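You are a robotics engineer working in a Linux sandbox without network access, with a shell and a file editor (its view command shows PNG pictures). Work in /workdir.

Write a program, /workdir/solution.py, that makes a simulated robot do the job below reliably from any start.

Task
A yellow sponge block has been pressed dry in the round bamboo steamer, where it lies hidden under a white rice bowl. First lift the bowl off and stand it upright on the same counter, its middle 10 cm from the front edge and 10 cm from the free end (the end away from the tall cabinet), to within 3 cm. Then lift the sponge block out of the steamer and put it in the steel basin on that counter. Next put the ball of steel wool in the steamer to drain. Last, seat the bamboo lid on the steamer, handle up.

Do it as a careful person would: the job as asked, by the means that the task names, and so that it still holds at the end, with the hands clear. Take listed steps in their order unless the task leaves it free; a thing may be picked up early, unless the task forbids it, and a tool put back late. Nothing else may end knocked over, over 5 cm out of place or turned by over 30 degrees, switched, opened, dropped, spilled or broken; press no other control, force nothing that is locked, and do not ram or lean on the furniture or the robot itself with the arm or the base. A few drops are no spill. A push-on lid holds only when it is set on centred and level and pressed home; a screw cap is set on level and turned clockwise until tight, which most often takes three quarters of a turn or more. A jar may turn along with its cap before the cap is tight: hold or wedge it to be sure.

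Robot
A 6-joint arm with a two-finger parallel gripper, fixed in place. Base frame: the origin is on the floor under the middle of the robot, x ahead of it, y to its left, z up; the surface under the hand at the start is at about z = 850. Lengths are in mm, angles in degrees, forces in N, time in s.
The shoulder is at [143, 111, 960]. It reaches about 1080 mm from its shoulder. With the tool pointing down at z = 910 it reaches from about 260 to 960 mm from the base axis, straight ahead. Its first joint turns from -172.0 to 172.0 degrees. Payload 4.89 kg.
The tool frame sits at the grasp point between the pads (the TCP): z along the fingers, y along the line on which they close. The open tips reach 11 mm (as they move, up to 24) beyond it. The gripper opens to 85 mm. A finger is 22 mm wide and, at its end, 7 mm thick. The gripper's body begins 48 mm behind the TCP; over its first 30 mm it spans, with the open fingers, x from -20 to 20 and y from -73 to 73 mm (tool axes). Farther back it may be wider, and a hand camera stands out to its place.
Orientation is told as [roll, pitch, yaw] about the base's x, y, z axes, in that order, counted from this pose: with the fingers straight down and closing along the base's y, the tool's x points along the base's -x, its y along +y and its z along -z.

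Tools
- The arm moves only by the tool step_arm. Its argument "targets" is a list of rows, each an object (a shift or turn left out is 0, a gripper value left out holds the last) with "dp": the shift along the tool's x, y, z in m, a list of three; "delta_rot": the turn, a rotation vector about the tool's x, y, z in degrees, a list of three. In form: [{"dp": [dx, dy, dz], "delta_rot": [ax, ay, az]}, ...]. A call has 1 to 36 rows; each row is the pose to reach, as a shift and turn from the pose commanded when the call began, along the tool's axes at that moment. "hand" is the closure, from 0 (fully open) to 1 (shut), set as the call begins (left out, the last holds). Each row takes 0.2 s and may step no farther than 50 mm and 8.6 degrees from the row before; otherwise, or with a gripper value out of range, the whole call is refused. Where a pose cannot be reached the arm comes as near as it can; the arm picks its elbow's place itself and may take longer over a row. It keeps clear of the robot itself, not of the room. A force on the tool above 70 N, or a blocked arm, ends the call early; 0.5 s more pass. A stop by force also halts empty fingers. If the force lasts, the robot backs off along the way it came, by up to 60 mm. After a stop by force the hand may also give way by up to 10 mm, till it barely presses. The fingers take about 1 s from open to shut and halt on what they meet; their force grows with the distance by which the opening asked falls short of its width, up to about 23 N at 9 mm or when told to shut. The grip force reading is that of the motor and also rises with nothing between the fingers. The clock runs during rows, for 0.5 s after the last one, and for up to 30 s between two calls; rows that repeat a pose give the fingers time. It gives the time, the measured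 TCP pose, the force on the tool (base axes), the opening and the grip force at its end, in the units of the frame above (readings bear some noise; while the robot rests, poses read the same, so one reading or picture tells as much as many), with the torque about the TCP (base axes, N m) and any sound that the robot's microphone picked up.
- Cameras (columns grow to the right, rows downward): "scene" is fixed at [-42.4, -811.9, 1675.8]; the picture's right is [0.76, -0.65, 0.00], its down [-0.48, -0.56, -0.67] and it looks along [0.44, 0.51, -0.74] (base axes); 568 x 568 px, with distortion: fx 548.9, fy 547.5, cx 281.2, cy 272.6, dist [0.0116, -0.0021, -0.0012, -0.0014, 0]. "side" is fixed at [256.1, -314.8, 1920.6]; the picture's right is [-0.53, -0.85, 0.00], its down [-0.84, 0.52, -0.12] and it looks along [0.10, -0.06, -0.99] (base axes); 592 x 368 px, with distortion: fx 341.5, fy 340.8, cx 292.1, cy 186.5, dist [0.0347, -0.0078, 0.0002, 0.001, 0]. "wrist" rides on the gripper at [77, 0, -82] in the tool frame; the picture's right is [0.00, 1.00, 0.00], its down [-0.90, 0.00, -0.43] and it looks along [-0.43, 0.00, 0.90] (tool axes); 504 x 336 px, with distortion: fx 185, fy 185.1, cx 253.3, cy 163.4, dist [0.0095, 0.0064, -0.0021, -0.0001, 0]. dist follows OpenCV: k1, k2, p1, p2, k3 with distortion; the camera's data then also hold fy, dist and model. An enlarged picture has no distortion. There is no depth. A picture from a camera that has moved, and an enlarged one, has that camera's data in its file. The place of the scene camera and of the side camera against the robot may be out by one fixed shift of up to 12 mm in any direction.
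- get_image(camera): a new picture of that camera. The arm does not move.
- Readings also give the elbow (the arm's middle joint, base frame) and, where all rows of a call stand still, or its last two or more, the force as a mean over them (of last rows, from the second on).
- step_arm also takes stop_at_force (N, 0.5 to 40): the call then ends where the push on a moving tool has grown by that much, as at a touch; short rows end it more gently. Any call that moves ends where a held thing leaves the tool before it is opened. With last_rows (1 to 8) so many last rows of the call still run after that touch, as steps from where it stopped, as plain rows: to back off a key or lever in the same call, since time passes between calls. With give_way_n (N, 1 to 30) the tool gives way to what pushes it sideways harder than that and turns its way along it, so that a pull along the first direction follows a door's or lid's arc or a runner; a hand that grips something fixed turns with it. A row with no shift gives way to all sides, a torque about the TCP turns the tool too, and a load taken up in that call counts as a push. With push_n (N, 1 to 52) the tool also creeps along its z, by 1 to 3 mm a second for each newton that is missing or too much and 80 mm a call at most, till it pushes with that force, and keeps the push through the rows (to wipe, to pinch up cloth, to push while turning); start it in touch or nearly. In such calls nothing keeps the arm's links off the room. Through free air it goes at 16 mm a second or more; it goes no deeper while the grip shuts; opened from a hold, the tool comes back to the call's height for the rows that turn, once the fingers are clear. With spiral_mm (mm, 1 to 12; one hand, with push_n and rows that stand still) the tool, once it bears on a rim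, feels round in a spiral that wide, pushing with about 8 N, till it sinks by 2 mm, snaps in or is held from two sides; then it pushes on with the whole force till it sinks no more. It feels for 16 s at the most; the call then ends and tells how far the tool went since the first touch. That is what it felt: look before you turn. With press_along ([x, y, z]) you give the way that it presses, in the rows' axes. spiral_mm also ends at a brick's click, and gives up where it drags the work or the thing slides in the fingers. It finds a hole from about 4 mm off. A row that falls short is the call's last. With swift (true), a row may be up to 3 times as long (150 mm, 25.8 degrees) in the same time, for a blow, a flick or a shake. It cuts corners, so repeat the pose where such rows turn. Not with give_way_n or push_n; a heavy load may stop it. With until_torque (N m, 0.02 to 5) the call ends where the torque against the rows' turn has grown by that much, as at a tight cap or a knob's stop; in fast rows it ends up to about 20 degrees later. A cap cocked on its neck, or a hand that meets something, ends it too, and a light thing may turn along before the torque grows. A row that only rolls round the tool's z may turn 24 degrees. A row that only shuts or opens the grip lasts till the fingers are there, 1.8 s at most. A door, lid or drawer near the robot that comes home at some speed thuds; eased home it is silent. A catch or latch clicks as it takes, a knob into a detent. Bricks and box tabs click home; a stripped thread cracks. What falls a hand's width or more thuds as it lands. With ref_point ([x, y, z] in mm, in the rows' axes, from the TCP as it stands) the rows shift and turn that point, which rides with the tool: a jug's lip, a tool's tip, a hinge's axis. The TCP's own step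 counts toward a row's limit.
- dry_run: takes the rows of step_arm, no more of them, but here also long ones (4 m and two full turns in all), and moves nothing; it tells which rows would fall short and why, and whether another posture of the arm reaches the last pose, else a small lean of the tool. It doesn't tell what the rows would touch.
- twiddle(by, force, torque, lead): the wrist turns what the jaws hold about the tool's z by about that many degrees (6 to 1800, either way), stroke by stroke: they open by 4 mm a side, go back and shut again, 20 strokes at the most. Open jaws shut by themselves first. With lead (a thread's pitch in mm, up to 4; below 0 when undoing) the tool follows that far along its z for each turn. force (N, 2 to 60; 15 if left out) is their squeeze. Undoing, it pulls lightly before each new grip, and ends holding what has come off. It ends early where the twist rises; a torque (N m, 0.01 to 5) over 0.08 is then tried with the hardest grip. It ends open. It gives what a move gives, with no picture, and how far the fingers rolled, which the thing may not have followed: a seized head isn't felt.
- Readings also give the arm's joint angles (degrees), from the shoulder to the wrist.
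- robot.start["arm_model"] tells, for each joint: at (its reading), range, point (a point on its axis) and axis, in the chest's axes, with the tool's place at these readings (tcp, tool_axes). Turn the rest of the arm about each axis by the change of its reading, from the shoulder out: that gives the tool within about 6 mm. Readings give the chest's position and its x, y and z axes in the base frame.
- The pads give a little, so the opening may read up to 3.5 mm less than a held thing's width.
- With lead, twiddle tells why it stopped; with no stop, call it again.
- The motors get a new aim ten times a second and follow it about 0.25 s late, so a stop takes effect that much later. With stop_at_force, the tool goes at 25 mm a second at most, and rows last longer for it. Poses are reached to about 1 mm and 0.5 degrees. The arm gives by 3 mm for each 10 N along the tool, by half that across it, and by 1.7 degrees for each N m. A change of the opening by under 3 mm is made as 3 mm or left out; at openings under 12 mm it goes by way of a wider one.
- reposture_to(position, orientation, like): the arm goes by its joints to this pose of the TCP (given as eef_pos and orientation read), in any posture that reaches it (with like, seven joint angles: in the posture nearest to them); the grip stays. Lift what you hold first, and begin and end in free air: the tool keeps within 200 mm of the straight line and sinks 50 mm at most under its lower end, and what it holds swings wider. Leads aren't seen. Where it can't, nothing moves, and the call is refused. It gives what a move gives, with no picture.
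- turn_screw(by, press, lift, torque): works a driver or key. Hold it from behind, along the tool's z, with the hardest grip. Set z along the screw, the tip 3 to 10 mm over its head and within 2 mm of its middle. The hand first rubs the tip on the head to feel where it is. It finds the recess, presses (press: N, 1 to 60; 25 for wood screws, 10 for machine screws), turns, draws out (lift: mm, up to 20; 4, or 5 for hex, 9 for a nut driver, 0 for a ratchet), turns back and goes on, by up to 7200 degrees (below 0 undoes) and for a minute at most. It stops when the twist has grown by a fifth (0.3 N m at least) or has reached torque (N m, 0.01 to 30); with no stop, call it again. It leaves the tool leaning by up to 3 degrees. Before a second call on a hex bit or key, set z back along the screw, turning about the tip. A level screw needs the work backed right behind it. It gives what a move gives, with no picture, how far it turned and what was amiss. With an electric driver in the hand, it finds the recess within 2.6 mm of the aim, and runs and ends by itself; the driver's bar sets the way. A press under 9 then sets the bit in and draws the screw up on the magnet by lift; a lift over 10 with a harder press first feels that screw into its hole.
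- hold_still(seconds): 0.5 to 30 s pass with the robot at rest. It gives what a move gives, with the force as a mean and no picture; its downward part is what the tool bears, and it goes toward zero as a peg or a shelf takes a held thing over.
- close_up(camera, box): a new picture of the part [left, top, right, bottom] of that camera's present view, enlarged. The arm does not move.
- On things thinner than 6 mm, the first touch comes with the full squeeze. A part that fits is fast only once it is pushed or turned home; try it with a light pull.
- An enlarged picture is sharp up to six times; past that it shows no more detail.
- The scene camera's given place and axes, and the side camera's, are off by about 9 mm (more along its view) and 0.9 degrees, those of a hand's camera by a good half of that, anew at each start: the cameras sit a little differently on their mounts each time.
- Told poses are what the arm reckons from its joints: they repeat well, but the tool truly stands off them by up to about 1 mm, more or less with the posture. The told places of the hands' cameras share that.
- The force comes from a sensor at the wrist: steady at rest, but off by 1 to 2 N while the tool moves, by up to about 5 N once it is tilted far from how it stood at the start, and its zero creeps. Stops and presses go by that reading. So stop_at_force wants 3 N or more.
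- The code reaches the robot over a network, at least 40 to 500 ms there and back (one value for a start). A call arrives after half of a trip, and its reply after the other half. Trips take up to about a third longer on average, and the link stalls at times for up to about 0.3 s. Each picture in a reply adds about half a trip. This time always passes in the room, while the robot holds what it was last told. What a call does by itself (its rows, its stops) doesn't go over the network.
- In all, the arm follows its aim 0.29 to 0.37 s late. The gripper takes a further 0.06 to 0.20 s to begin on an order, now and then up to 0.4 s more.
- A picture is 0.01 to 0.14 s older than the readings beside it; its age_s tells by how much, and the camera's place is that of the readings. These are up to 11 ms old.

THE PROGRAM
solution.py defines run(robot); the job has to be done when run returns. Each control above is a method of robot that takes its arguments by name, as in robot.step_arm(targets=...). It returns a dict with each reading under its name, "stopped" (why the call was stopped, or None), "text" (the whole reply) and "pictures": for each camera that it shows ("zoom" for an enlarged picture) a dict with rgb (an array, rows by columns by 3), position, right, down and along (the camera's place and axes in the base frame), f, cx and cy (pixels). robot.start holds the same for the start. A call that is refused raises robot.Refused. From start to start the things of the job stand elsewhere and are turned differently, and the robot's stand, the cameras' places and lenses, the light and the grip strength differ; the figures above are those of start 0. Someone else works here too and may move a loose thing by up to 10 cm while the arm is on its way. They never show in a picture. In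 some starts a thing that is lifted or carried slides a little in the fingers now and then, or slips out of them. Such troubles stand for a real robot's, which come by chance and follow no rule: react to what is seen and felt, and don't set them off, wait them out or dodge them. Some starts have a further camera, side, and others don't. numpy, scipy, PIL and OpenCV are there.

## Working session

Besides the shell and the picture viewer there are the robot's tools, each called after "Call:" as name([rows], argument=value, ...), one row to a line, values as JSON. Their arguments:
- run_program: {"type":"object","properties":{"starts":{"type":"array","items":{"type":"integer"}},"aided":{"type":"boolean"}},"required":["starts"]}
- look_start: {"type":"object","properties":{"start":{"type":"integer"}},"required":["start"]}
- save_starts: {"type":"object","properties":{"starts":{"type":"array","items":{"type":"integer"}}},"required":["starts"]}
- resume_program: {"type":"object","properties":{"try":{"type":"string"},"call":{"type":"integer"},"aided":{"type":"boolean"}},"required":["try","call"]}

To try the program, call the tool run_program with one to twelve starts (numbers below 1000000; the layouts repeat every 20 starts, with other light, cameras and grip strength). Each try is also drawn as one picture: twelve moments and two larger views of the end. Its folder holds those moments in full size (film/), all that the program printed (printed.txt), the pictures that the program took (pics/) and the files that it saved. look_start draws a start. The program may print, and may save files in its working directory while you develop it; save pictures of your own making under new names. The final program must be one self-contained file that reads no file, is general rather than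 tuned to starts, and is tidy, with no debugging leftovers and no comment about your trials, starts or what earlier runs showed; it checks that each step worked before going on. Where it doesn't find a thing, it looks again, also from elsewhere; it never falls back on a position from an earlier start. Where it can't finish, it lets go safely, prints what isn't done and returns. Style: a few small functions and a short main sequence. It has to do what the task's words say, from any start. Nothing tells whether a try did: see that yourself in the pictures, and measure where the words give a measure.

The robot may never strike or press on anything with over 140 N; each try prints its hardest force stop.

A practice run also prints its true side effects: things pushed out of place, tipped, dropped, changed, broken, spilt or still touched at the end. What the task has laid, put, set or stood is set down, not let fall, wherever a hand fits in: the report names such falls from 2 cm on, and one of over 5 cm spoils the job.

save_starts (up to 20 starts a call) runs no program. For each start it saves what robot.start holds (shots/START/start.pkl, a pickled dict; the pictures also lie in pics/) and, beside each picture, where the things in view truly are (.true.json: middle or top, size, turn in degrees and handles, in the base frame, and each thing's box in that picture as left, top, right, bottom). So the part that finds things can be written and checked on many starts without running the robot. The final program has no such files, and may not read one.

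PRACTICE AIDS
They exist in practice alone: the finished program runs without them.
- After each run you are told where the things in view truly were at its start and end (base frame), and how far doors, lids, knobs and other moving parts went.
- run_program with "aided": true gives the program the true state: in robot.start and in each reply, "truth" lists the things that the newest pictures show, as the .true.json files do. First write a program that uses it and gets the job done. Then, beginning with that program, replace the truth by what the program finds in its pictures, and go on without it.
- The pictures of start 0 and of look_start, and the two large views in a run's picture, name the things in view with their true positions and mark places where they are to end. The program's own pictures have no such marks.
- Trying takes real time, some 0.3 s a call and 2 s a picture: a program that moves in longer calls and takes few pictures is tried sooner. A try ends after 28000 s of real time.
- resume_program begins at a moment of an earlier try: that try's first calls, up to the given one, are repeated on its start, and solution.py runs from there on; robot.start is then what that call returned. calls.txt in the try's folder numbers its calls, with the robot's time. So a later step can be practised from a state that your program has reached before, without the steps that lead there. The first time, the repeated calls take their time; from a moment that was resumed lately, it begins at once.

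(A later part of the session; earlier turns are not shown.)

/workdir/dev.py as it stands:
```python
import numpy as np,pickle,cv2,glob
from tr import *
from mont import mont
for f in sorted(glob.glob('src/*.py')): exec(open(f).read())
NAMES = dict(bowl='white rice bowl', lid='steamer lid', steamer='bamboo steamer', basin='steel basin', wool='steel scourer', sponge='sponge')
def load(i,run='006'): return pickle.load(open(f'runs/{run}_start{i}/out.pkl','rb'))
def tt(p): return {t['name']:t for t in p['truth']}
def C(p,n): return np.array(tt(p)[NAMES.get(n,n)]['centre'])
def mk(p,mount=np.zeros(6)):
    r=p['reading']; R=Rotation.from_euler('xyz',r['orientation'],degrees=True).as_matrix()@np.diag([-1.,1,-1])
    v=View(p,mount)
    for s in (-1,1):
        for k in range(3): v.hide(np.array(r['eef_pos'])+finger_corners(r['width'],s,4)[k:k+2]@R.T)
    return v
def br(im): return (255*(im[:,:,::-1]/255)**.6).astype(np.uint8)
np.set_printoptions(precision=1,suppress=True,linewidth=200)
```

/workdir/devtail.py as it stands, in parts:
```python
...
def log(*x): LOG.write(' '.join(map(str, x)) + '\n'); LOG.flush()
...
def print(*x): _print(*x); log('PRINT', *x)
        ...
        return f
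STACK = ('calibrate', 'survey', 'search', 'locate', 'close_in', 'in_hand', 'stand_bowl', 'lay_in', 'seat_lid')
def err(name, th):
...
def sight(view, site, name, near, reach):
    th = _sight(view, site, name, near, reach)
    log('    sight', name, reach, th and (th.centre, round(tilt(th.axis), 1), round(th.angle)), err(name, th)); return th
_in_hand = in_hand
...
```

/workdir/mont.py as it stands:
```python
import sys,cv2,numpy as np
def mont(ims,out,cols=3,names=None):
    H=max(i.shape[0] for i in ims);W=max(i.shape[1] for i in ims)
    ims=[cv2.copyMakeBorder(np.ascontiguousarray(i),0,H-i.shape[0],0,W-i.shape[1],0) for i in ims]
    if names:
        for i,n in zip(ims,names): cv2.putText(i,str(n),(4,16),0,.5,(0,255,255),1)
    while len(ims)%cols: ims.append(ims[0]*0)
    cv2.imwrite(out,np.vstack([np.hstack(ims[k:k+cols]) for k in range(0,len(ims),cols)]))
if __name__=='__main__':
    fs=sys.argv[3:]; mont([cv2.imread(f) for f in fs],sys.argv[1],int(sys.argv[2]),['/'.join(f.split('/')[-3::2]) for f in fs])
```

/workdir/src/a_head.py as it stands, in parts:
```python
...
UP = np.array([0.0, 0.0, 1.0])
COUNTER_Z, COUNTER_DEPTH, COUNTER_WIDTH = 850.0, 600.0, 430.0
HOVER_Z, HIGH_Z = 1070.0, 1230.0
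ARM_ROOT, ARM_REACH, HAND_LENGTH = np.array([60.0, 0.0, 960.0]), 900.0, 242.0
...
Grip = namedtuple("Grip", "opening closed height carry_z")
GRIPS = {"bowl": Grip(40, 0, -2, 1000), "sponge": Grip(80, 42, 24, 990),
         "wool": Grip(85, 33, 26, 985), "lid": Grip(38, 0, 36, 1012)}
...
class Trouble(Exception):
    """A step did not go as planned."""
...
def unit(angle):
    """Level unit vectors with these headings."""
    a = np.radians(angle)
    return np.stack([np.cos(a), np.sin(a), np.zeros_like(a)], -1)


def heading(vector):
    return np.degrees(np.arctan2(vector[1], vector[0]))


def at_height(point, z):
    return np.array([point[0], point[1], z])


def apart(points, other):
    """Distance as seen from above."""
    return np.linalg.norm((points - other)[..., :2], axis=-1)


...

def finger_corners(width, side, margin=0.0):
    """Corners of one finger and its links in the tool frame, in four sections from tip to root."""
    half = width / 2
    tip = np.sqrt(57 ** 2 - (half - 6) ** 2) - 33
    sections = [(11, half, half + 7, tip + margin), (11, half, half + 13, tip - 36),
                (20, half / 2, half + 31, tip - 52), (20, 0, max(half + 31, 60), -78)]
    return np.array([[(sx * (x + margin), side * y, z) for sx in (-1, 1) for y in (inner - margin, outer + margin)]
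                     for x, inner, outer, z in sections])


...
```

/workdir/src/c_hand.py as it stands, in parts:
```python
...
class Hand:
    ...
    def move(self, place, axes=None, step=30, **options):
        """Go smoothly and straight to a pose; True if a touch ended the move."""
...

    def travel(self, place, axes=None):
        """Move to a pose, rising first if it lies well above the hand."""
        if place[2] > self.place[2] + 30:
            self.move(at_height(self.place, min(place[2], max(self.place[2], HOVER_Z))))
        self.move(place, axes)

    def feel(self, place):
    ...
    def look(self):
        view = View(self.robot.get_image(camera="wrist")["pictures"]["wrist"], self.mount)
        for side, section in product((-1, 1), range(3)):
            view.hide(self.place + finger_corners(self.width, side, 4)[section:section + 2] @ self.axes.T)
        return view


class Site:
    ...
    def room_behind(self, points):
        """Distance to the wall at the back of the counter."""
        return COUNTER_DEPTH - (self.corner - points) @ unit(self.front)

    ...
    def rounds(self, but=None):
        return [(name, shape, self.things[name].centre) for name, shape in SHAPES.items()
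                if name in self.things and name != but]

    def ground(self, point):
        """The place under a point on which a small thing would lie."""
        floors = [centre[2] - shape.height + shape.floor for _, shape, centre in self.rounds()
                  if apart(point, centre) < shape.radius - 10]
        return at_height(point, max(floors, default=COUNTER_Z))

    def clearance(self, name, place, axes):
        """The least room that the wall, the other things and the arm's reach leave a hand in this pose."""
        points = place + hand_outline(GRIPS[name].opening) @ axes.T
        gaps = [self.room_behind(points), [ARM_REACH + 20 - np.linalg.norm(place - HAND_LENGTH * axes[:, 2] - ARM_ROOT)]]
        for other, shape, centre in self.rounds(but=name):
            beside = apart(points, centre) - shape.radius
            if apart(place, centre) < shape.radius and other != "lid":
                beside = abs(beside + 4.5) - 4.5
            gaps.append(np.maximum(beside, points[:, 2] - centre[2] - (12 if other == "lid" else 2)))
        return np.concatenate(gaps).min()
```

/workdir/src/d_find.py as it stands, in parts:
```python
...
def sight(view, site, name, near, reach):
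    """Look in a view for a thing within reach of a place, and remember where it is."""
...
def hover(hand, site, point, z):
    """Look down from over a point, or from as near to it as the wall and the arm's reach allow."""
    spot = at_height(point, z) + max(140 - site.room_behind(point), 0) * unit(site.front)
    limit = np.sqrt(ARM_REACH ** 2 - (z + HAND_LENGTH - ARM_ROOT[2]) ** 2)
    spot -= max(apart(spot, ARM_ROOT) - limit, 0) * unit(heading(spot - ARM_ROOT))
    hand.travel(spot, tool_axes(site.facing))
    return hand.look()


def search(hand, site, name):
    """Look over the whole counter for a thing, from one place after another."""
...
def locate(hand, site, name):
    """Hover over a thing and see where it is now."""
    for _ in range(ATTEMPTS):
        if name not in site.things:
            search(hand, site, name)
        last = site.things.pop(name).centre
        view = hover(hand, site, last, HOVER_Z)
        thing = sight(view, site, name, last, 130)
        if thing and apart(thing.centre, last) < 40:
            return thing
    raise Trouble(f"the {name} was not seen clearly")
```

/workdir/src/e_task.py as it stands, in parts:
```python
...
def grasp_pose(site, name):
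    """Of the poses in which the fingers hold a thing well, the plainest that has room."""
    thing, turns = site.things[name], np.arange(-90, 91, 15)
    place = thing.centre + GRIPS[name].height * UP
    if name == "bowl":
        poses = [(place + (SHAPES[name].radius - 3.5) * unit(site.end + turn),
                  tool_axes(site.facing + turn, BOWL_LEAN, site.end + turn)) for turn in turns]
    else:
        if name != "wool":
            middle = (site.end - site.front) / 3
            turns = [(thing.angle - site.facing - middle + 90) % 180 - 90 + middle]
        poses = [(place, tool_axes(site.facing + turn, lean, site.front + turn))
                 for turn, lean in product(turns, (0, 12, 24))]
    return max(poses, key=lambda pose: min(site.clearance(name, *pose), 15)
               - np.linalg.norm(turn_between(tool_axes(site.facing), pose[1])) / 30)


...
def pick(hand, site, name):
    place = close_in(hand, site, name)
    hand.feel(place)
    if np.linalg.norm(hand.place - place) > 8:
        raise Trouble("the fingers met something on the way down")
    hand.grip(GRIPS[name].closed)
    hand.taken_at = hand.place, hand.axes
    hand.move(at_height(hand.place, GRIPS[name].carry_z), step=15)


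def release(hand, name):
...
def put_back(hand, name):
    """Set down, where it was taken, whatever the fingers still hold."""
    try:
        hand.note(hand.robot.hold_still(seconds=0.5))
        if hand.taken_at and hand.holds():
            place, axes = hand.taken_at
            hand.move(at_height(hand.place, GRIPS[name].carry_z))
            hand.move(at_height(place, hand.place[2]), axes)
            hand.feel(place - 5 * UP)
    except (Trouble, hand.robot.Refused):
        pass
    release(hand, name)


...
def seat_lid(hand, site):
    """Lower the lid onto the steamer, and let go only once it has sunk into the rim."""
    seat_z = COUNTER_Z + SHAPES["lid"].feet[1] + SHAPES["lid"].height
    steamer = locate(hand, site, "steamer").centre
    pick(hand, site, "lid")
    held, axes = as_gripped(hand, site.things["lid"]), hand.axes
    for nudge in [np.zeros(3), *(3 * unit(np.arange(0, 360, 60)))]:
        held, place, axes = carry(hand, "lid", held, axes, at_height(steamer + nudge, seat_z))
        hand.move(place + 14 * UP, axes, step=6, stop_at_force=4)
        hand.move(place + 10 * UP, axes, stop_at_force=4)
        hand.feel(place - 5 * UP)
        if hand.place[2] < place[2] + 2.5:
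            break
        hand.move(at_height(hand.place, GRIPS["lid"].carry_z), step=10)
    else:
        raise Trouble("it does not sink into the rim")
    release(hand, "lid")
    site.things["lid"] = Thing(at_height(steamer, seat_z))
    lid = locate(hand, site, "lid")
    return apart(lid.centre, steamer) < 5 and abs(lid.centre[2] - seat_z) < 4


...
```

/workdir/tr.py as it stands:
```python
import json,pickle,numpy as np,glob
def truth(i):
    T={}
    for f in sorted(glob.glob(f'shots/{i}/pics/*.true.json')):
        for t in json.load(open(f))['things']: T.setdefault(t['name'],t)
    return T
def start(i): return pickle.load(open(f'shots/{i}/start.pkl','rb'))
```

```bash
cd /workdir; sed -i 's/(th.centre, round(tilt(th.axis), 1), round(th.angle))/f"{th.centre} t{tilt(th.axis):.1f} a{th.angle:.0f}"/' devtail.py
f(){ sed 's/np.float64//;s/array//' runs/$1/log.txt | cut -c1-175 | sed -n "$2"; }; echo ---14; f 009_start14 '/seat_lid.close_in.locate/,$p' | head -24; echo ---5; f 009_start5 '/seat_lid.close_in.locate/,$p' | head -34;  echo ---19; f 009_start19 '/seat_lid.close_in.locate/,$p' | head -24; grep -h "grasp wool" runs/009*/log.txt
```

```text
---14
77 PIC 24 wrist seat_lid/close_in/locate
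    sight lid 130 (([ 711.5, -600.6,  879.1]), (0.0), 42) err [-1.5 -0.6] true [713.0, -600.0, 876.0] tilt 0 yaw 43.0
    grasp lid [ 711.5 -600.6  915.1] lean 12 yaw 42 clear 17
78 t188 step 18 {'hand': 0.55} [670.9, -559.1, 1070.7] [0.0, -12.2, 42.1] F [0.1, -0.1, -0.3] [0.02, 0.0, 0.02] w 38.0 0.0 j7 -97.6  
79 t190 step 5  [700.4, -610.2, 983.4] [0.0, -12.2, 42.1] F [0.0, 0.2, 0.1] [-0.02, 0.02, 0.02] w 38.0 0.1 j7 -97.9  
80 PIC 25 wrist seat_lid/close_in
    sight lid 120 (([ 712.1, -600.2,  878.8]), (0.0), 42) err [-0.9 -0.2] true [713.0, -600.0, 876.0] tilt 0 yaw 43.0
81 t197 step 25 {'stop_at_force': 4} [711.7, -600.3, 914.6] [0.0, -12.2, 42.1] F [0.6, -0.1, -0.1] [0.02, 0.07, 0.04] w 38.0 0.1 j7 -96.9  
82 t199 step 4 {'hand': 1.0} [711.7, -600.3, 914.8] [0.0, -12.2, 42.1] F [0.9, -0.1, 0.3] [-0.02, 0.11, 0.07] w 7.9 43.3 j7 -96.9  
83 t202 step 8  [711.4, -599.2, 993.3] [-0.3, -12.1, 42.0] F [0.5, 0.0, -1.7] [0.01, 0.03, 0.0] w 7.9 42.9 j7 -96.8  
PRINT Trouble with the lid: the arm fell short.
84 t203 hold 0 {'seconds': 0.5} [711.4, -599.3, 993.1] [-0.3, -12.1, 42.0] F [0.5, -0.1, -1.7] [0.03, 0.03, 0.02] w 7.9 42.7 j7 -96.8  
85 t205 step 3  [709.7, -598.2, 1002.1] [-0.5, -12.1, 42.0] F [0.5, -0.4, -1.5] [0.05, 0.04, 0.03] w 7.9 43.0 j7 -96.8  
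86 t206 step 3  [709.8, -598.2, 1002.0] [-0.5, -12.1, 42.0] F [0.4, -0.5, -1.6] [0.07, 0.03, 0.04] w 7.9 42.6 j7 -96.8  
87 t213 step 32 {'stop_at_force': 4} [712.2, -600.2, 914.8] [-0.4, -12.2, 42.1] F [0.5, -0.2, -0.2] [0.01, 0.06, 0.03] w 7.9 42.8 j7 -96.8 stopped in row 30: the force on the 
88 t216 step 4 {'hand': 0.55} [712.1, -600.2, 914.8] [-0.4, -12.2, 42.0] F [0.4, -0.1, 0.0] [0.01, 0.04, 0.03] w 38.3 0.0 j7 -96.8  
89 t218 step 6  [701.0, -609.2, 982.8] [-0.4, -12.2, 42.1] F [0.8, 0.2, -0.4] [-0.01, 0.1, 0.02] w 38.3 0.1 j7 -97.7  
90 t220 step 4  [699.6, -608.3, 1005.2] [-0.9, -12.3, 42.2] F [0.3, 0.0, -0.5] [0.02, 0.01, 0.01] w 38.3 0.1 j7 -97.9  
PRINT Trouble with the lid: the arm fell short.
91 t221 hold 0 {'seconds': 0.5} [699.5, -608.2, 1005.2] [-0.9, -12.3, 42.2] F [0.3, -0.2, -0.5] [0.03, 0.02, 0.01] w 38.3 0.0 j7 -97.9  
92 t223 step 4 {'hand': 0.55} [699.5, -608.2, 1005.2] [-0.9, -12.3, 42.2] F [0.1, 0.0, -0.5] [0.01, -0.01, 0.01] w 38.3 0.2 j7 -97.9  
93 t224 step 6  [697.6, -608.3, 1012.2] [-1.1, -12.3, 42.1] F [0.4, -0.1, -0.6] [0.03, 0.04, 0.01] w 38.3 0.2 j7 -97.9  
PRINT Stopped: the arm fell short. Not done: lid.
---5
77 PIC 24 wrist seat_lid/close_in/locate
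    sight lid 130 (([ 595.4, -498.2,  878.4]), (0.0), 138) err [-0.6  0.8] true [596.0, -499.0, 876.0] tilt 0 yaw 138.0
    grasp lid [ 595.4 -498.2  914.4] lean 0 yaw -42 clear 74
78 t144 step 3 {'hand': 0.55} [596.8, -497.7, 1071.0] [0.2, 0.2, -42.4] F [0.5, 0.1, 0.6] [-0.01, 0.06, -0.01] w 38.4 0.0 j7 -11.1  
79 t145 step 4  [594.8, -498.3, 984.1] [-0.2, 0.0, -41.9] F [0.2, 0.1, 1.1] [-0.02, 0.03, -0.01] w 38.4 0.2 j7 -11.6  
80 PIC 25 wrist seat_lid/close_in
    sight lid 120 (([ 595.5, -498.3,  879.2]), (0.0), 140) err [-0.5  0.7] true [596.0, -499.0, 876.0] tilt 0 yaw 138.0
81 t151 step 25 {'stop_at_force': 4} [595.6, -498.3, 914.7] [-0.2, 0.0, -41.9] F [0.4, -0.7, 0.3] [0.08, 0.07, 0.0] w 38.4 0.1 j7 -11.5  
82 t153 step 4 {'hand': 1.0} [595.6, -498.3, 914.7] [-0.2, 0.0, -41.9] F [0.2, -0.2, 0.5] [0.02, 0.04, 0.01] w 0.0 24.4 j7 -11.5  
83 t155 step 8  [595.6, -498.3, 1011.9] [-0.2, 0.0, -41.9] F [-0.2, 0.1, 0.7] [-0.02, -0.03, -0.01] w 0.0 24.9 j7 -11.5  
PRINT Trouble with the lid: the fingers are empty.
84 t156 hold 0 {'seconds': 0.5} [595.7, -498.3, 1011.8] [-0.2, 0.0, -41.9] F [-0.5, -0.2, 0.6] [0.03, -0.07, -0.02] w 0.0 25.0 j7 -11.5  
85 t158 step 4 {'hand': 0.55} [595.7, -498.3, 1011.9] [-0.2, 0.0, -41.9] F [0.0, -0.1, 0.8] [0.02, 0.01, -0.02] w 38.1 0.1 j7 -11.5  
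86 t160 step 6  [595.7, -498.5, 1081.8] [-0.2, 0.0, -41.9] F [0.0, -0.2, -0.4] [0.02, 0.01, 0.0] w 38.1 0.1 j7 -11.5  
87 t163 step 11  [384.6, -323.2, 1068.6] [0.3, -0.4, -44.9] F [0.2, -0.1, 0.7] [0.02, 0.03, 0.01] w 38.1 0.0 j7 -17.2  
88 PIC 26 wrist seat_lid/locate
    sight steamer 130 (([ 385. , -323.7,  919.2]), (0.0), 0) err [-1.   0.3] true [386.0, -324.0, 886.0] tilt 0 yaw 135.0
89 t166 step 11  [596.3, -497.5, 1069.3] [0.0, 0.1, -44.4] F [0.3, 0.9, 0.3] [-0.13, 0.05, -0.01] w 38.1 0.1 j7 -9.0  
90 PIC 27 wrist seat_lid/close_in/locate
    sight lid 130 (([ 532.8, -479.5,  878.5]), (0.0), 138) err [-1.2  0.5] true [534.0, -480.0, 876.0] tilt 0 yaw 137.0
91 t168 step 4  [532.9, -479.7, 1070.2] [0.0, 0.1, -44.9] F [0.8, -0.4, 0.1] [0.07, 0.11, -0.01] w 38.1 0.1 j7 -12.0  
92 PIC 28 wrist seat_lid/close_in/locate
    sight lid 130 (([ 533.4, -479.7,  878.1]), (0.0), 138) err [-0.6  0.3] true [534.0, -480.0, 876.0] tilt 0 yaw 137.0
    grasp lid [ 533.4 -479.7  914.1] lean 0 yaw -42 clear 58
93 t169 step 3 {'hand': 0.55} [532.8, -479.7, 1070.2] [0.0, 0.2, -42.0] F [0.2, 0.0, -0.3] [0.0, 0.04, -0.01] w 38.1 0.1 j7 -14.9  
94 t171 step 4  [533.6, -480.3, 984.6] [0.0, 0.1, -42.0] F [0.6, 0.2, 0.5] [-0.02, 0.1, 0.0] w 38.1 0.0 j7 -14.8  
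95 PIC 29 wrist seat_lid/close_in
    sight lid 120 (([ 533.6, -479.6,  879.2]), (0.0), 138) err [-0.4  0.4] true [534.0, -480.0, 876.0] tilt 0 yaw 137.0
96 t177 step 25 {'stop_at_force': 4} [534.1, -480.1, 913.9] [0.0, 0.1, -42.0] F [0.9, -0.6, 0.4] [0.08, 0.15, 0.0] w 38.1 0.1 j7 -14.8  
97 t179 step 4 {'hand': 1.0} [533.9, -479.7, 913.9] [0.0, -0.3, -42.0] F [-0.1, 0.1, 1.0] [0.0, 0.05, -0.02] w 8.0 30.4 j7 -14.8  
98 t181 step 8  [533.8, -479.7, 1011.5] [0.0, 0.0, -42.0] F [0.6, 0.5, -1.3] [-0.06, 0.07, 0.0] w 8.0 31.1 j7 -14.8  
99 t184 step 12  [385.8, -324.2, 1011.3] [-0.1, 0.0, -42.0] F [0.4, -1.0, -0.1] [0.15, 0.07, -0.02] w 8.0 31.2 j7 -19.8  
100 PIC 30 wrist seat_lid/in_hand/in_hand
    in_hand lid  [ 0.5 -0.2 33.9] tilt 0.8 err [-0.8 -0.1] true [386.0, -324.0, 973.0] tilt 0 yaw 138.0
---19
77 PIC 24 wrist seat_lid/close_in/locate
    sight lid 130 (([ 552.6, -537.4,  878.4]), (0.0), 128) err [-0.4 -0.4] true [553.0, -537.0, 876.0] tilt 0 yaw -54.0
    grasp lid [ 552.6 -537.4  914.4] lean 0 yaw -52 clear 58
78 t156 step 3 {'hand': 0.55} [552.3, -537.2, 1070.5] [0.1, -0.2, -51.7] F [0.1, 0.1, -0.2] [-0.02, 0.01, 0.0] w 38.1 0.1 j7 -6.4  
79 t157 step 4  [552.2, -537.7, 985.1] [0.0, 0.2, -52.2] F [0.4, -0.2, -0.2] [0.04, 0.07, -0.01] w 38.1 0.0 j7 -5.9  
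80 PIC 25 wrist seat_lid/close_in
    sight lid 120 (([ 552.5, -537.6,  878.9]), (0.0), 128) err [-0.5 -0.6] true [553.0, -537.0, 876.0] tilt 0 yaw -54.0
81 t164 step 25 {'stop_at_force': 4} [553.0, -537.3, 914.3] [0.0, 0.2, -52.2] F [0.3, -0.2, 0.2] [0.03, 0.05, 0.01] w 38.1 0.1 j7 -5.8  
82 t166 step 4 {'hand': 1.0} [553.0, -537.3, 914.4] [0.0, 0.2, -52.2] F [0.4, -0.1, 0.4] [0.02, 0.06, 0.0] w 0.0 33.3 j7 -5.8  
83 t168 step 8  [552.7, -537.0, 1011.5] [0.0, 0.2, -52.2] F [0.2, -0.3, -0.5] [0.03, 0.03, -0.01] w 0.0 32.8 j7 -5.8  
PRINT Trouble with the lid: the fingers are empty.
84 t169 hold 0 {'seconds': 0.5} [552.7, -537.1, 1011.4] [0.0, 0.2, -52.2] F [0.2, -0.2, -0.6] [0.02, 0.05, 0.0] w 0.0 33.0 j7 -5.8  
85 t172 step 4 {'hand': 0.55} [552.7, -537.1, 1011.4] [0.0, 0.2, -52.2] F [-0.2, -0.3, -0.7] [0.03, -0.02, 0.0] w 38.1 0.1 j7 -5.8  
86 t174 step 6  [552.9, -537.3, 1081.2] [0.0, 0.2, -52.2] F [0.0, -0.1, -0.5] [0.04, 0.01, -0.01] w 38.1 0.0 j7 -5.8  
87 t176 step 9  [376.5, -377.9, 1069.6] [-0.2, 0.1, -45.0] F [0.3, -0.2, -0.1] [0.04, 0.06, -0.01] w 38.1 0.0 j7 -20.7  
88 PIC 26 wrist seat_lid/locate
    sight steamer 130 (([ 376.6, -377.6,  919. ]), (0.0), 0) err [-1.4  0.4] true [378.0, -378.0, 886.0] tilt 0 yaw 135.0
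89 t179 step 9  [553.2, -537.1, 1071.2] [0.3, -0.1, -45.0] F [-0.2, -0.2, 0.2] [0.02, -0.01, -0.02] w 38.1 0.2 j7 -13.1  
90 PIC 27 wrist seat_lid/close_in/locate
    sight lid 130 (([ 533.9, -606. ,  879.1]), (0.0), 126) err [-0.1 -0. ] true [534.0, -606.0, 876.0] tilt 0 yaw -53.0
91 t181 step 4  [533.4, -606.8, 1070.6] [-0.1, -0.1, -44.6] F [-0.3, -0.2, -0.3] [0.04, -0.01, -0.01] w 38.1 0.1 j7 -17.4  
92 PIC 28 wrist seat_lid/close_in/locate
    sight lid 130 (([ 533.9, -605.8,  878.2]), (0.0), 128) err [-0.1  0.2] true [534.0, -606.0, 876.0] tilt 0 yaw -53.0
    grasp lid [ 533.9 -605.8  914.2] lean 0 yaw -52 clear 61
    grasp wool [ 541.1 -641.8  876. ] lean 0 yaw -45 clear 19
    grasp wool [ 411.9 -792.5  876. ] lean 12 yaw -45 clear 20
    grasp wool [ 511.4 -684.   876. ] lean 0 yaw -45 clear 19
    grasp wool [ 469.8 -755.2  876. ] lean 0 yaw -45 clear 36
    grasp wool [ 604.1 -783.5  876. ] lean 24 yaw -45 clear 14
    grasp wool [ 687.6 -711.2  876. ] lean 24 yaw -45 clear 5
    grasp wool [ 553.5 -742.4  876. ] lean 24 yaw -74 clear 10
    grasp wool [ 520.4 -705.3  876. ] lean 24 yaw -75 clear 13
    grasp wool [ 565.8 -713.4  876. ] lean 12 yaw -75 clear 10
    grasp wool [ 481.  -851.6  876. ] lean 24 yaw -15 clear 16
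    grasp wool [ 599.7 -732.   876. ] lean 24 yaw -45 clear 2
    grasp wool [ 435.8 -703.7  876. ] lean 0 yaw -45 clear 30
```

```bash
cd /workdir && f(){ sed 's/np.float64//;s/array//' runs/$1/log.txt | cut -c1-175 | sed -n "$2"; }; echo ---8; f 009_start8 '/grasp wool/,/seat_lid/p' | head -30; echo; grep -H "sight steamer" runs/009_start{5,7}/log.txt | sed 's/np.float64//;s/array//'| cut -c1-170
```

```text
---8
    grasp wool [ 599.7 -732.   876. ] lean 24 yaw -45 clear 2
58 t124 step 6 {'hand': 0.0} [518.9, -655.2, 1070.5] [0.1, -24.0, -45.1] F [-0.4, -0.4, -0.2] [0.04, -0.06, 0.02] w 84.7 0.1 j7 -20.6  
59 t126 step 7  [580.1, -711.4, 939.2] [0.1, -24.0, -45.1] F [0.2, 0.0, 0.0] [-0.02, 0.01, 0.01] w 84.7 0.1 j7 -18.1  
60 PIC 19 wrist lay_in/close_in
    sight wool 120 (([ 600.2, -731.7,  850. ]), (0.0), 0) err [2.2 1.3] true [598.0, -733.0, 865.0] tilt None yaw None
61 t133 step 25 {'stop_at_force': 4} [599.7, -731.8, 876.2] [0.1, -24.0, -45.1] F [-0.7, -0.5, 0.2] [0.06, -0.09, 0.05] w 84.7 0.0 j7 -17.5  
62 t135 step 4 {'hand': 0.61} [599.5, -731.8, 876.4] [0.0, -24.0, -45.1] F [-0.5, -0.9, 1.7] [0.1, -0.04, 0.05] w 35.5 5.6 j7 -17.5  
63 t138 step 9  [600.1, -732.3, 984.4] [0.0, -24.0, -45.1] F [-0.5, -0.6, -0.5] [0.03, -0.1, 0.05] w 35.1 5.5 j7 -17.5  
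64 t144 step 24  [408.0, -316.9, 986.3] [0.3, 0.2, -45.2] F [0.4, -0.2, -0.1] [0.06, 0.06, 0.0] w 35.1 4.7 j7 -13.8  
65 PIC 20 wrist lay_in
    sight steamer 130 (([ 406.1, -314.5,  919.2]), (0.0), 0) err [-0.9  1.5] true [407.0, -316.0, 886.0] tilt 0 yaw 135.0
66 t152 step 32 {'stop_at_force': 4} [406.2, -315.4, 896.8] [0.3, 0.1, -45.2] F [-0.3, -0.1, 0.8] [0.05, -0.01, 0.02] w 35.1 4.8 j7 -13.9  
67 t154 step 4 {'hand': 0.0} [406.3, -315.3, 895.6] [0.3, 0.1, -45.2] F [-0.1, -0.3, 0.2] [0.06, -0.03, 0.01] w 85.1 0.1 j7 -13.9  
68 t156 step 6  [406.3, -315.1, 966.1] [0.3, 0.2, -45.2] F [0.1, 0.4, -0.1] [-0.05, 0.02, -0.01] w 85.1 0.1 j7 -13.9  
69 t158 step 5  [405.9, -314.7, 1070.2] [0.3, 0.1, -45.2] F [0.3, 0.2, -0.2] [-0.03, 0.04, 0.0] w 85.1 0.0 j7 -13.9  
70 t160 step 3  [406.0, -314.7, 1070.1] [-0.2, 0.2, -45.2] F [0.2, 0.9, -0.3] [-0.12, 0.03, -0.01] w 85.1 0.1 j7 -13.6  
71 PIC 21 wrist lay_in/locate
    sight wool 130 (([ 397.8, -307.5,  869.2]), (0.0), 0) err [0.8 1.5] true [397.0, -309.0, 881.0] tilt None yaw None
72 t162 step 3  [406.0, -314.6, 1070.1] [-0.3, -0.2, -45.2] F [0.2, 0.3, -0.6] [-0.04, 0.0, 0.0] w 85.1 0.1 j7 -13.6  
73 PIC 22 wrist lay_in/locate
    sight steamer 130 (([ 406. , -314.6,  918.6]), (0.0), 0) err [-1.   1.4] true [407.0, -316.0, 886.0] tilt 0 yaw 135.0
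74 t164 step 3  [406.4, -314.3, 1069.3] [0.2, 0.1, -45.2] F [0.1, 0.0, 0.0] [0.02, 0.01, -0.01] w 85.1 0.1 j7 -13.8  
75 PIC 23 wrist seat_lid/locate

runs/009_start5/log.txt:    sight steamer 130 (([ 384.8, -323.8,  919.7]), (0.0), 0) err [-1.2  0.2] true [386.0, -324.0, 886.0] tilt 0 yaw 135.0
runs/009_start5/log.txt:    sight steamer 130 (([ 385. , -323.6,  919.2]), (0.0), 0) err [-1.   0.4] true [386.0, -324.0, 886.0] tilt 0 yaw 135.0
runs/009_start5/log.txt:    sight steamer 130 (([ 385. , -323.6,  919.2]), (0.0), 0) err [-1.   0.4] true [386.0, -324.0, 886.0] tilt 0 yaw 135.0
runs/009_start5/log.txt:    sight steamer 130 (([ 385. , -323.7,  919.2]), (0.0), 0) err [-1.   0.3] true [386.0, -324.0, 886.0] tilt 0 yaw 135.0
runs/009_start7/log.txt:    sight steamer 130 (([ 427.7, -365.8,  920.2]), (0.0), 0) err [-0.3 -0.8] true [428.0, -365.0, 886.0] tilt 0 yaw 135.0
runs/009_start7/log.txt:    sight steamer 130 (([ 427.4, -365.7,  919.1]), (0.0), 0) err [-0.6 -0.7] true [428.0, -365.0, 886.0] tilt 0 yaw 135.0
runs/009_start7/log.txt:    sight steamer 130 (([ 427.5, -366.1,  919.2]), (0.0), 0) err [-0.5 -1.1] true [428.0, -365.0, 886.0] tilt 0 yaw 135.0
```

```bash
cd /workdir && python - <<'EOF'
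from dev import *
for i in (5,7,8,13,9):
    o=load(i,'009'); last={}
    for k,p in enumerate(o['pics']):
        for n in ('steamer','basin'):
            if NAMES[n] in tt(p):
                c=C(p,n)
                if n in last and apart(c,last[n])>0.5: print(i,n,'moved',c-last[n],'before pic',k,p['where'])
                last[n]=c
EOF
f(){ sed 's/np.float64//;s/array//' runs/$1/log.txt | cut -c1-175 | sed -n "$2"; }; for s in 5 7 8; do echo -- $s; f 009_start$s '/grasp bowl/,/sight basin/p' | grep -v PIC | awk 'NR<=8 || /grasp sponge/{c=7} c&&c--' ; done
```

```text
5 steamer moved [-4. -5.  0.] before pic 14 ['lay_in']
7 steamer moved [4. 3. 0.] before pic 14 ['lay_in']
8 steamer moved [-4. -6.  0.] before pic 14 ['lay_in']
13 basin moved [ 1. -2.  0.] before pic 15 ['lay_in', 'locate']
9 basin moved [-1.  0.  0.] before pic 15 ['lay_in', 'locate']
-- 5
    grasp bowl [ 348.5 -359.3  947.7] lean 21 yaw -45 clear 17
18 t28 step 5 {'hand': 0.53} [381.5, -321.9, 1070.6] [20.6, 0.3, -44.7] F [0.1, 0.0, -0.8] [0.02, 0.01, -0.02] w 40.3 0.1 j7 -29.2  
19 t30 step 5  [331.7, -377.1, 1012.4] [21.1, -0.2, -44.7] F [0.6, 0.3, -0.4] [-0.03, 0.08, -0.01] w 40.3 0.0 j7 -37.6  
    sight bowl 120 (([ 388.3, -318.7,  949.8]), (0.0), 0) err [-1.7  0.3] true [390.0, -319.0, 924.0] tilt 0 yaw 135.0
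21 t35 step 24 {'stop_at_force': 4} [347.3, -359.1, 947.7] [21.1, -0.2, -44.7] F [0.3, 0.3, -0.7] [-0.04, 0.04, -0.03] w 40.0 0.0 j7 -35.3  
22 t38 step 4 {'hand': 1.0} [347.4, -359.1, 947.7] [21.1, -0.2, -44.7] F [0.7, 0.1, -0.7] [-0.04, 0.05, -0.05] w 5.1 29.7 j7 -35.2  
23 t39 step 5  [347.5, -360.0, 999.5] [21.3, -0.1, -44.7] F [0.8, 0.2, -2.2] [-0.08, 0.18, -0.01] w 5.1 29.4 j7 -35.3  
24 t42 step 13  [144.1, -450.1, 1000.5] [20.8, 0.2, -44.7] F [0.7, 0.1, -2.1] [-0.05, 0.16, 0.01] w 5.1 28.9 j7 -59.4  
    in_hand bowl  [ 0.6 54.1 18. ] tilt 0.8 err [-1.3 -0.2] true [185.0, -409.0, 977.0] tilt 0 yaw 137.0
26 t44 step 3  [145.5, -451.0, 1000.1] [21.2, -0.3, -44.7] F [0.6, 0.2, -2.3] [-0.07, 0.14, -0.01] w 5.1 28.7 j7 -59.7  
    in_hand bowl  [ 0.9 53.8 17.7] tilt 1.3 err [-1.4 -0.1] true [186.0, -410.0, 977.0] tilt 1 yaw 137.0
28 t45 step 3  [146.1, -450.2, 999.8] [21.0, 0.3, -44.7] F [0.9, 0.2, -2.1] [-0.09, 0.18, 0.0] w 5.1 29.2 j7 -59.2  
29 t52 step 36 {'stop_at_force': 4} [146.2, -451.9, 900.2] [21.0, 0.3, -44.7] F [-0.1, 0.1, -0.2] [-0.11, 0.08, -0.04] w 5.1 29.0 j7 -59.2 stopped in row 31: the force on the 
30 t54 step 4 {'hand': 0.53} [146.2, -451.9, 900.2] [21.1, 0.3, -44.7] F [0.2, 0.7, -0.1] [-0.1, 0.05, -0.04] w 40.0 0.1 j7 -59.2  
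    grasp sponge [ 389.8 -321.3  881.9] lean 0 yaw -45 clear 11
37 t63 step 3 {'hand': 0.06} [382.2, -321.9, 1070.2] [0.1, 0.0, -44.8] F [0.0, 0.0, 0.4] [0.0, -0.01, -0.01] w 80.0 0.1 j7 -17.4  
38 t65 step 5  [389.2, -322.3, 951.6] [-0.3, 0.3, -45.3] F [0.8, 0.2, 0.3] [-0.02, 0.11, 0.01] w 80.0 0.0 j7 -15.8  
    sight sponge 120 (([ 391.8, -321.8,  857.9]), (0.0), 135) err [ 1.8 -2.8] true [390.0, -319.0, 882.0] tilt None yaw None
40 t71 step 25 {'stop_at_force': 4} [392.5, -321.5, 882.1] [-0.3, 0.2, -45.3] F [-0.1, -0.7, 1.1] [0.09, 0.0, 0.0] w 80.0 0.0 j7 -15.4  
41 t73 step 4 {'hand': 0.51} [393.1, -322.3, 887.8] [0.0, -0.1, -45.3] F [1.3, 1.9, 13.6] [0.09, 0.15, 0.01] w 44.2 11.5 j7 -15.6  
42 t76 step 8  [392.8, -321.3, 984.4] [-0.1, -0.1, -45.3] F [0.4, -0.2, -0.1] [0.03, 0.05, 0.0] w 43.2 6.9 j7 -15.5  
-- 7
    grasp bowl [ 365.4 -368.1  948.6] lean 21 yaw -90 clear 13
17 t36 step 11 {'hand': 0.53} [422.0, -362.7, 1070.7] [20.8, 0.0, -90.1] F [-1.2, -1.0, 0.0] [0.15, -0.19, 0.09] w 40.3 0.1 j7 21.5  
18 t38 step 5  [340.1, -367.3, 1013.8] [20.9, 0.0, -90.5] F [-0.7, -0.3, 1.4] [0.08, -0.06, 0.05] w 40.3 0.0 j7 10.2  
    sight bowl 120 (([ 422.8, -368.3,  950.9]), (0.0), 0) err [-1.2 -0.3] true [424.0, -368.0, 924.0] tilt 0 yaw 135.0
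20 t44 step 25 {'stop_at_force': 4} [365.6, -368.4, 949.0] [20.9, 0.0, -90.5] F [-0.2, 0.1, 0.8] [0.01, -0.01, 0.03] w 40.3 0.0 j7 14.0  
21 t47 step 4 {'hand': 1.0} [365.6, -368.4, 949.0] [20.9, 0.0, -90.5] F [0.0, 0.2, 1.1] [0.02, 0.02, 0.05] w 5.2 37.8 j7 13.9  
22 t49 step 5  [365.2, -367.7, 999.4] [20.7, 0.0, -90.5] F [-0.3, -0.5, -1.1] [0.09, 0.03, 0.06] w 5.2 38.0 j7 14.0  
23 t52 step 15  [180.4, -558.1, 999.3] [21.0, -0.1, -45.3] F [-0.7, 0.2, -1.1] [-0.09, -0.06, 0.01] w 5.2 37.5 j7 -53.7  
    in_hand bowl  [ 0.6 54.2 19.1] tilt 0.6 err [-0.2 -0.3] true [221.0, -517.0, 975.0] tilt 0 yaw 180.0
25 t55 step 3  [179.8, -557.1, 999.8] [21.0, -0.1, -45.3] F [-0.6, 0.2, -1.5] [-0.06, -0.05, 0.01] w 5.2 38.1 j7 -53.8  
    in_hand bowl  [ 0.3 54.  18.5] tilt 0.5 err [-0.9 -0.8] true [221.0, -516.0, 975.0] tilt 0 yaw 180.0
27 t57 step 3  [180.7, -556.9, 999.9] [21.0, -0.1, -45.3] F [-0.2, -0.3, -1.3] [-0.01, 0.0, 0.04] w 5.2 37.9 j7 -53.7  
28 t64 step 36 {'stop_at_force': 4} [180.2, -556.0, 901.2] [21.1, -0.1, -45.3] F [-0.9, -0.9, 0.6] [0.04, -0.08, 0.03] w 5.2 37.7 j7 -53.8 stopped in row 31: the force on the 
29 t66 step 4 {'hand': 0.53} [180.3, -556.0, 901.2] [21.1, -0.1, -44.8] F [-0.7, -0.6, 0.7] [0.08, -0.1, 0.04] w 40.0 0.1 j7 -54.3  
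    grasp sponge [ 424.3 -370.4  886. ] lean 12 yaw -45 clear 14
36 t78 step 4 {'hand': 0.06} [421.9, -363.0, 1071.3] [0.2, -12.1, -45.2] F [-0.4, -0.2, 0.6] [0.06, -0.05, 0.02] w 80.1 0.0 j7 -16.5  
37 t80 step 5  [413.9, -360.4, 953.9] [0.2, -12.1, -44.7] F [0.5, -0.1, 1.4] [0.08, 0.08, 0.02] w 80.1 0.1 j7 -17.8  
    sight sponge 120 (([ 425.5, -371.1,  862. ]), (0.0), 135) err [ 1.5 -3.1] true [424.0, -368.0, 882.0] tilt None yaw None
39 t86 step 25 {'stop_at_force': 4} [425.5, -371.1, 886.0] [0.2, -12.1, -44.7] F [-1.1, -0.4, 1.4] [0.1, -0.12, 0.04] w 80.1 0.1 j7 -17.1  
40 t89 step 4 {'hand': 0.51} [425.3, -371.8, 890.0] [0.0, -12.2, -44.7] F [-1.8, -0.9, 9.2] [0.08, 0.05, 0.03] w 44.5 10.8 j7 -17.1  
41 t91 step 8  [425.5, -371.3, 985.4] [0.2, -12.1, -44.7] F [-0.1, 0.1, 0.3] [0.02, -0.02, 0.01] w 43.7 6.9 j7 -17.1  
-- 8
    grasp bowl [ 369.5 -349.8  947.3] lean 21 yaw -45 clear 17
18 t35 step 5 {'hand': 0.53} [407.5, -317.8, 1069.9] [20.7, -0.4, -45.2] F [0.0, 0.0, 0.8] [0.03, 0.05, 0.01] w 40.0 0.1 j7 -25.6  
19 t37 step 5  [351.5, -367.3, 1012.8] [21.0, 0.1, -45.1] F [-0.1, -0.1, 1.1] [0.03, 0.04, 0.02] w 40.0 0.0 j7 -34.4  
    sight bowl 120 (([ 410.1, -309.3,  949.9]), (0.0), 0) err [-0.9  0.7] true [411.0, -310.0, 924.0] tilt 0 yaw 135.0
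21 t43 step 25 {'stop_at_force': 4} [370.0, -349.4, 947.2] [21.0, 0.1, -45.1] F [-0.1, -0.4, 0.5] [0.06, 0.0, 0.04] w 40.0 0.0 j7 -31.6  
22 t46 step 4 {'hand': 1.0} [370.0, -349.5, 947.1] [20.9, 0.0, -45.2] F [-0.3, -0.7, 0.8] [0.01, -0.01, -0.01] w 5.2 19.6 j7 -31.5  
23 t47 step 5  [369.9, -349.3, 1000.1] [20.8, 0.1, -45.1] F [0.0, 0.1, -1.0] [-0.05, 0.08, 0.01] w 4.8 18.2 j7 -31.5  
24 t51 step 13  [180.1, -485.6, 998.6] [21.1, 0.0, -45.1] F [0.3, -0.2, -1.4] [0.01, 0.1, 0.02] w 4.8 18.7 j7 -54.8  
    in_hand bowl  [ 0.6 55.9 22.2] tilt 2.5 err [0.3 2.3] true [222.0, -445.0, 973.0] tilt 2 yaw 141.0
26 t53 step 3  [177.9, -489.1, 999.8] [21.2, 2.6, -45.1] F [0.0, 0.4, -1.1] [-0.07, 0.09, 0.0] w 4.8 18.8 j7 -53.5  
    in_hand bowl  [ 0.7 56.5 22.8] tilt 0.5 err [1.5 2.4] true [219.0, -448.0, 975.0] tilt 1 yaw 141.0
28 t55 step 3  [177.1, -488.5, 1000.1] [20.9, 2.6, -45.2] F [0.3, -0.3, -0.4] [-0.02, 0.14, 0.02] w 4.8 19.1 j7 -53.5  
29 t62 step 36 {'stop_at_force': 4} [177.9, -488.7, 902.1] [20.9, 2.6, -45.2] F [-0.7, 0.0, 1.2] [-0.09, 0.03, -0.01] w 4.8 18.2 j7 -53.4 stopped in row 32: the force on the t
30 t65 step 4 {'hand': 0.53} [177.9, -488.7, 902.1] [20.9, 2.6, -45.2] F [0.2, 0.7, 1.5] [-0.13, 0.08, -0.01] w 40.0 0.0 j7 -53.4  
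    grasp sponge [ 411.2 -311.4  882.6] lean 0 yaw -45 clear 11
37 t76 step 3 {'hand': 0.06} [407.3, -317.7, 1069.2] [0.1, -0.1, -45.2] F [-0.2, -0.6, 0.1] [0.08, -0.03, 0.0] w 79.9 0.1 j7 -13.9  
38 t78 step 5  [410.2, -311.6, 953.0] [-0.3, 0.3, -44.7] F [1.0, -0.5, 0.5] [0.08, 0.14, -0.01] w 79.9 0.0 j7 -13.3  
    sight sponge 120 (([ 413.2, -312.4,  858.6]), (0.0), 135) err [ 2.2 -2.4] true [411.0, -310.0, 882.0] tilt None yaw None
40 t85 step 25 {'stop_at_force': 4} [413.7, -312.2, 882.7] [-0.3, 0.3, -44.7] F [-0.2, 0.3, 0.5] [-0.04, -0.02, 0.0] w 79.9 0.1 j7 -13.0  
41 t87 step 4 {'hand': 0.51} [414.7, -312.1, 887.2] [0.0, 0.0, -44.7] F [0.1, 4.1, 12.9] [0.21, -0.19, -0.01] w 47.4 11.6 j7 -13.2  
42 t90 step 8  [413.9, -312.7, 985.3] [-0.5, 0.1, -44.7] F [-0.1, -0.2, -0.7] [0.04, -0.01, -0.01] w 44.8 6.8 j7 -12.9  
```

```bash
cd /workdir && python - <<'EOF'
import re,glob,numpy as np
for f in sorted(glob.glob('runs/00[89]_*/log.txt')):
    L=open(f).read().split('\n'); h=None
    for k,l in enumerate(L):
        m=re.search(r'in_hand lid +\[(.*?)\] tilt (\S+)',l)
        if m: h=[float(x) for x in m[1].split()]; t=m[2]
        elif h and 'stopped in row' in l:
            z=float(re.search(r'\} \[.*?, .*?, (.*?)\]',l)[1]); print(f.split('/')[1],h,t,'lid z',round(z-h[2],1),re.search(r'F .*? w',l)[0], re.findall(r'sight lid 130 \(array\(\[.*?, .*?, (.*?)\]',open(f).read())[-1]); h=None
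EOF
python - <<'EOF'
import re
def sub(f,a,b):
    s=open(f).read(); assert s.count(a)==1,(f,a,s.count(a)); open(f,'w').write(s.replace(a,b))
H,V,C,D,E=['/workdir/src/'+n for n in('a_head.py','b_vision.py','c_hand.py','d_find.py','e_task.py')]
sub(H,'Grip(80, 42, 24, 990)','Grip(80, 42, 25, 990)')
sub(H,'''def finger_corners''','''def within_reach(place, axes):
    """The place itself, or the nearest one at its height that the arm reaches."""
    wrist = place - HAND_LENGTH * axes[:, 2] - ARM_ROOT
    return place - max(apart(wrist, 0) - np.sqrt(ARM_REACH ** 2 - wrist[2] ** 2), 0) * unit(heading(wrist))


def finger_corners''')
sub(C,'''    def travel(self, place, axes=None):
        """Move to a pose, rising first if it lies well above the hand."""
        if place[2] > self.place[2] + 30:
            self.move(at_height(self.place, min(place[2], max(self.place[2], HOVER_Z))))
        self.move(place, axes)
''','''    def rise(self, z):
        """Go up to a height: straight at first, then drawing in if the arm's reach asks for it."""
        place = within_reach(at_height(self.place, z), self.axes)
        if apart(place, self.place) > 1:
            self.move(at_height(self.place, min(z, self.place[2] + 55, max(self.place[2], 980))), step=15)
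        self.move(place, step=15)

    def travel(self, place, axes):
        """Go to a lookout, or as near to it as the arm reaches, over the top of everything."""
        if self.place[2] < HOVER_Z - 30:
            self.rise(HOVER_Z)
        self.move(within_reach(place, axes), axes)
''')
sub(C,'''        floors = [centre[2] - shape.height + shape.floor for _, shape, centre in self.rounds()
                  if apart(point, centre) < shape.radius - 10]
        return at_height(point, max(floors, default=COUNTER_Z))''','''        floors = [shape.floor for _, shape, centre in self.rounds() if apart(point, centre) < shape.radius - 10]
        return at_height(point, COUNTER_Z + max(floors, default=0))''')
sub(C,'ARM_REACH + 20 -','ARM_REACH + 25 -')
sub(D,'''    """Look down from over a point, or from as near to it as the wall and the arm's reach allow."""
    spot = at_height(point, z) + max(140 - site.room_behind(point), 0) * unit(site.front)
    limit = np.sqrt(ARM_REACH ** 2 - (z + HAND_LENGTH - ARM_ROOT[2]) ** 2)
    spot -= max(apart(spot, ARM_ROOT) - limit, 0) * unit(heading(spot - ARM_ROOT))
''','''    """Look down from over a point, or from as near to it as the wall allows."""
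    spot = at_height(point, z) + max(140 - site.room_behind(point), 0) * unit(site.front)
''')
sub(D,'''        view = hover(hand, site, last, HOVER_Z)
''','''        view = hover(hand, site, last, HOVER_Z)
        for other, shape, centre in site.rounds():
            if apart(centre, hand.place) < shape.radius + 110:
                sight(view, site, other, centre, 110)
''')
sub(E,'''    if np.linalg.norm(hand.place - place) > 8:
        raise Trouble("the fingers met something on the way down")
''','''    if np.linalg.norm(hand.place - place) > 8:
        raise Trouble("the fingers met something on the way down")
    thing = site.things[name]
    if apart(thing.centre, (sight(hand.look(), site, name, thing.centre, 110) or thing).centre) > 10:
        raise Trouble("it has been moved")
    site.things[name] = thing
''')
sub(E,'hand.move(at_height(hand.place, GRIPS[name].carry_z), step=15)','hand.rise(GRIPS[name].carry_z)')
sub(E,'''            hand.move(at_height(hand.place, GRIPS[name].carry_z))
            hand.move(at_height(place, hand.place[2]), axes)
''','''            hand.rise(GRIPS[name].carry_z)
            hand.move(within_reach(at_height(place, hand.place[2]), axes), axes)
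            hand.move(place + 50 * UP, axes)
''')
sub(E,'hand.move(at_height(hand.place, GRIPS["lid"].carry_z), step=10)','hand.rise(GRIPS["lid"].carry_z)')
sub(E,'min(site.clearance(name, *pose), 15)','min(site.clearance(name, *pose), 10)')
sub('/workdir/devtail.py',"'close_in', ","'close_in', 'pick', ")
EOF
./build.sh dev
```

```text
008_start0 [0.7, -0.3, 35.6] 0.6 lid z 943.2 F [-0.4, -0.6, 0.6] [0.04, -0.06, -0.05] w  943.2
008_start1 [0.4, 1.7, 38.8] 0.0 lid z 942.8 F [-0.4, -0.9, -0.2] [-0.02, -0.12, 0.02] w  942.9
008_start2 [-0.3, -0.3, 34.3] 0.3 lid z 943.9 F [0.4, 0.5, 1.8] [0.18, 0.15, -0.01] w  942.5
008_start3 [-0.5, 1.1, 35.9] 0.7 lid z 943.4 F [0.0, 0.1, 0.4] [-0.05, -0.01, -0.01] w  942.4
009_start10 [0.3, 0.3, 36.1] 0.5 lid z 943.4 F [0.0, 0.3, 0.5] [-0.04, -0.08, 0.0] w  942.9
009_start11 [-0.2, -0.1, 34.4] 0.4 lid z 944.7 F [0.2, -0.3, 0.8] [0.06, 0.1, 0.02] w  943.6
009_start12 [-0.1, 0.5, 36.4] 0.2 lid z 942.7 F [-0.6, 2.2, 4.5] [0.12, 0.17, 0.04] w  942.3
009_start13 [0.2, -0.2, 35.2] 0.1 lid z 944.6 F [0.0, 0.2, 1.6] [0.15, 0.09, 0.02] w  943.8
009_start19 [0.5, -0.4, 34.6] 0.7 lid z 943.0 F [0.1, -0.5, -1.0] [0.06, 0.02, 0.02] w  942.3
009_start4 [0.3, 1.0, 35.3] 0.1 lid z 942.9 F [-0.2, 0.2, 0.7] [-0.01, -0.03, 0.01] w  942.4
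009_start5 [0.4, -0.0, 34.0] 0.8 lid z 943.3 F [0.6, -0.6, -0.4] [0.07, 0.06, 0.0] w  942.5
009_start6 [0.2, 1.3, 34.8] 0.4 lid z 943.7 F [0.4, 0.4, 0.9] [-0.11, 0.01, 0.03] w  942.7
009_start7 [-0.4, -0.6, 34.5] 0.5 lid z 944.2 F [-0.4, -0.6, 0.4] [0.1, -0.09, 0.01] w  942.6
009_start8 [0.3, 0.5, 34.5] 0.4 lid z 943.0 F [-0.2, 1.2, 2.9] [0.11, 0.15, 0.02] w  941.8
009_start9 [0.3, -1.0, 34.8] 0.2 lid z 943.6 F [0.0, -0.2, 1.1] [-0.06, -0.06, 0.0] w  942.8
794 solution.py
```

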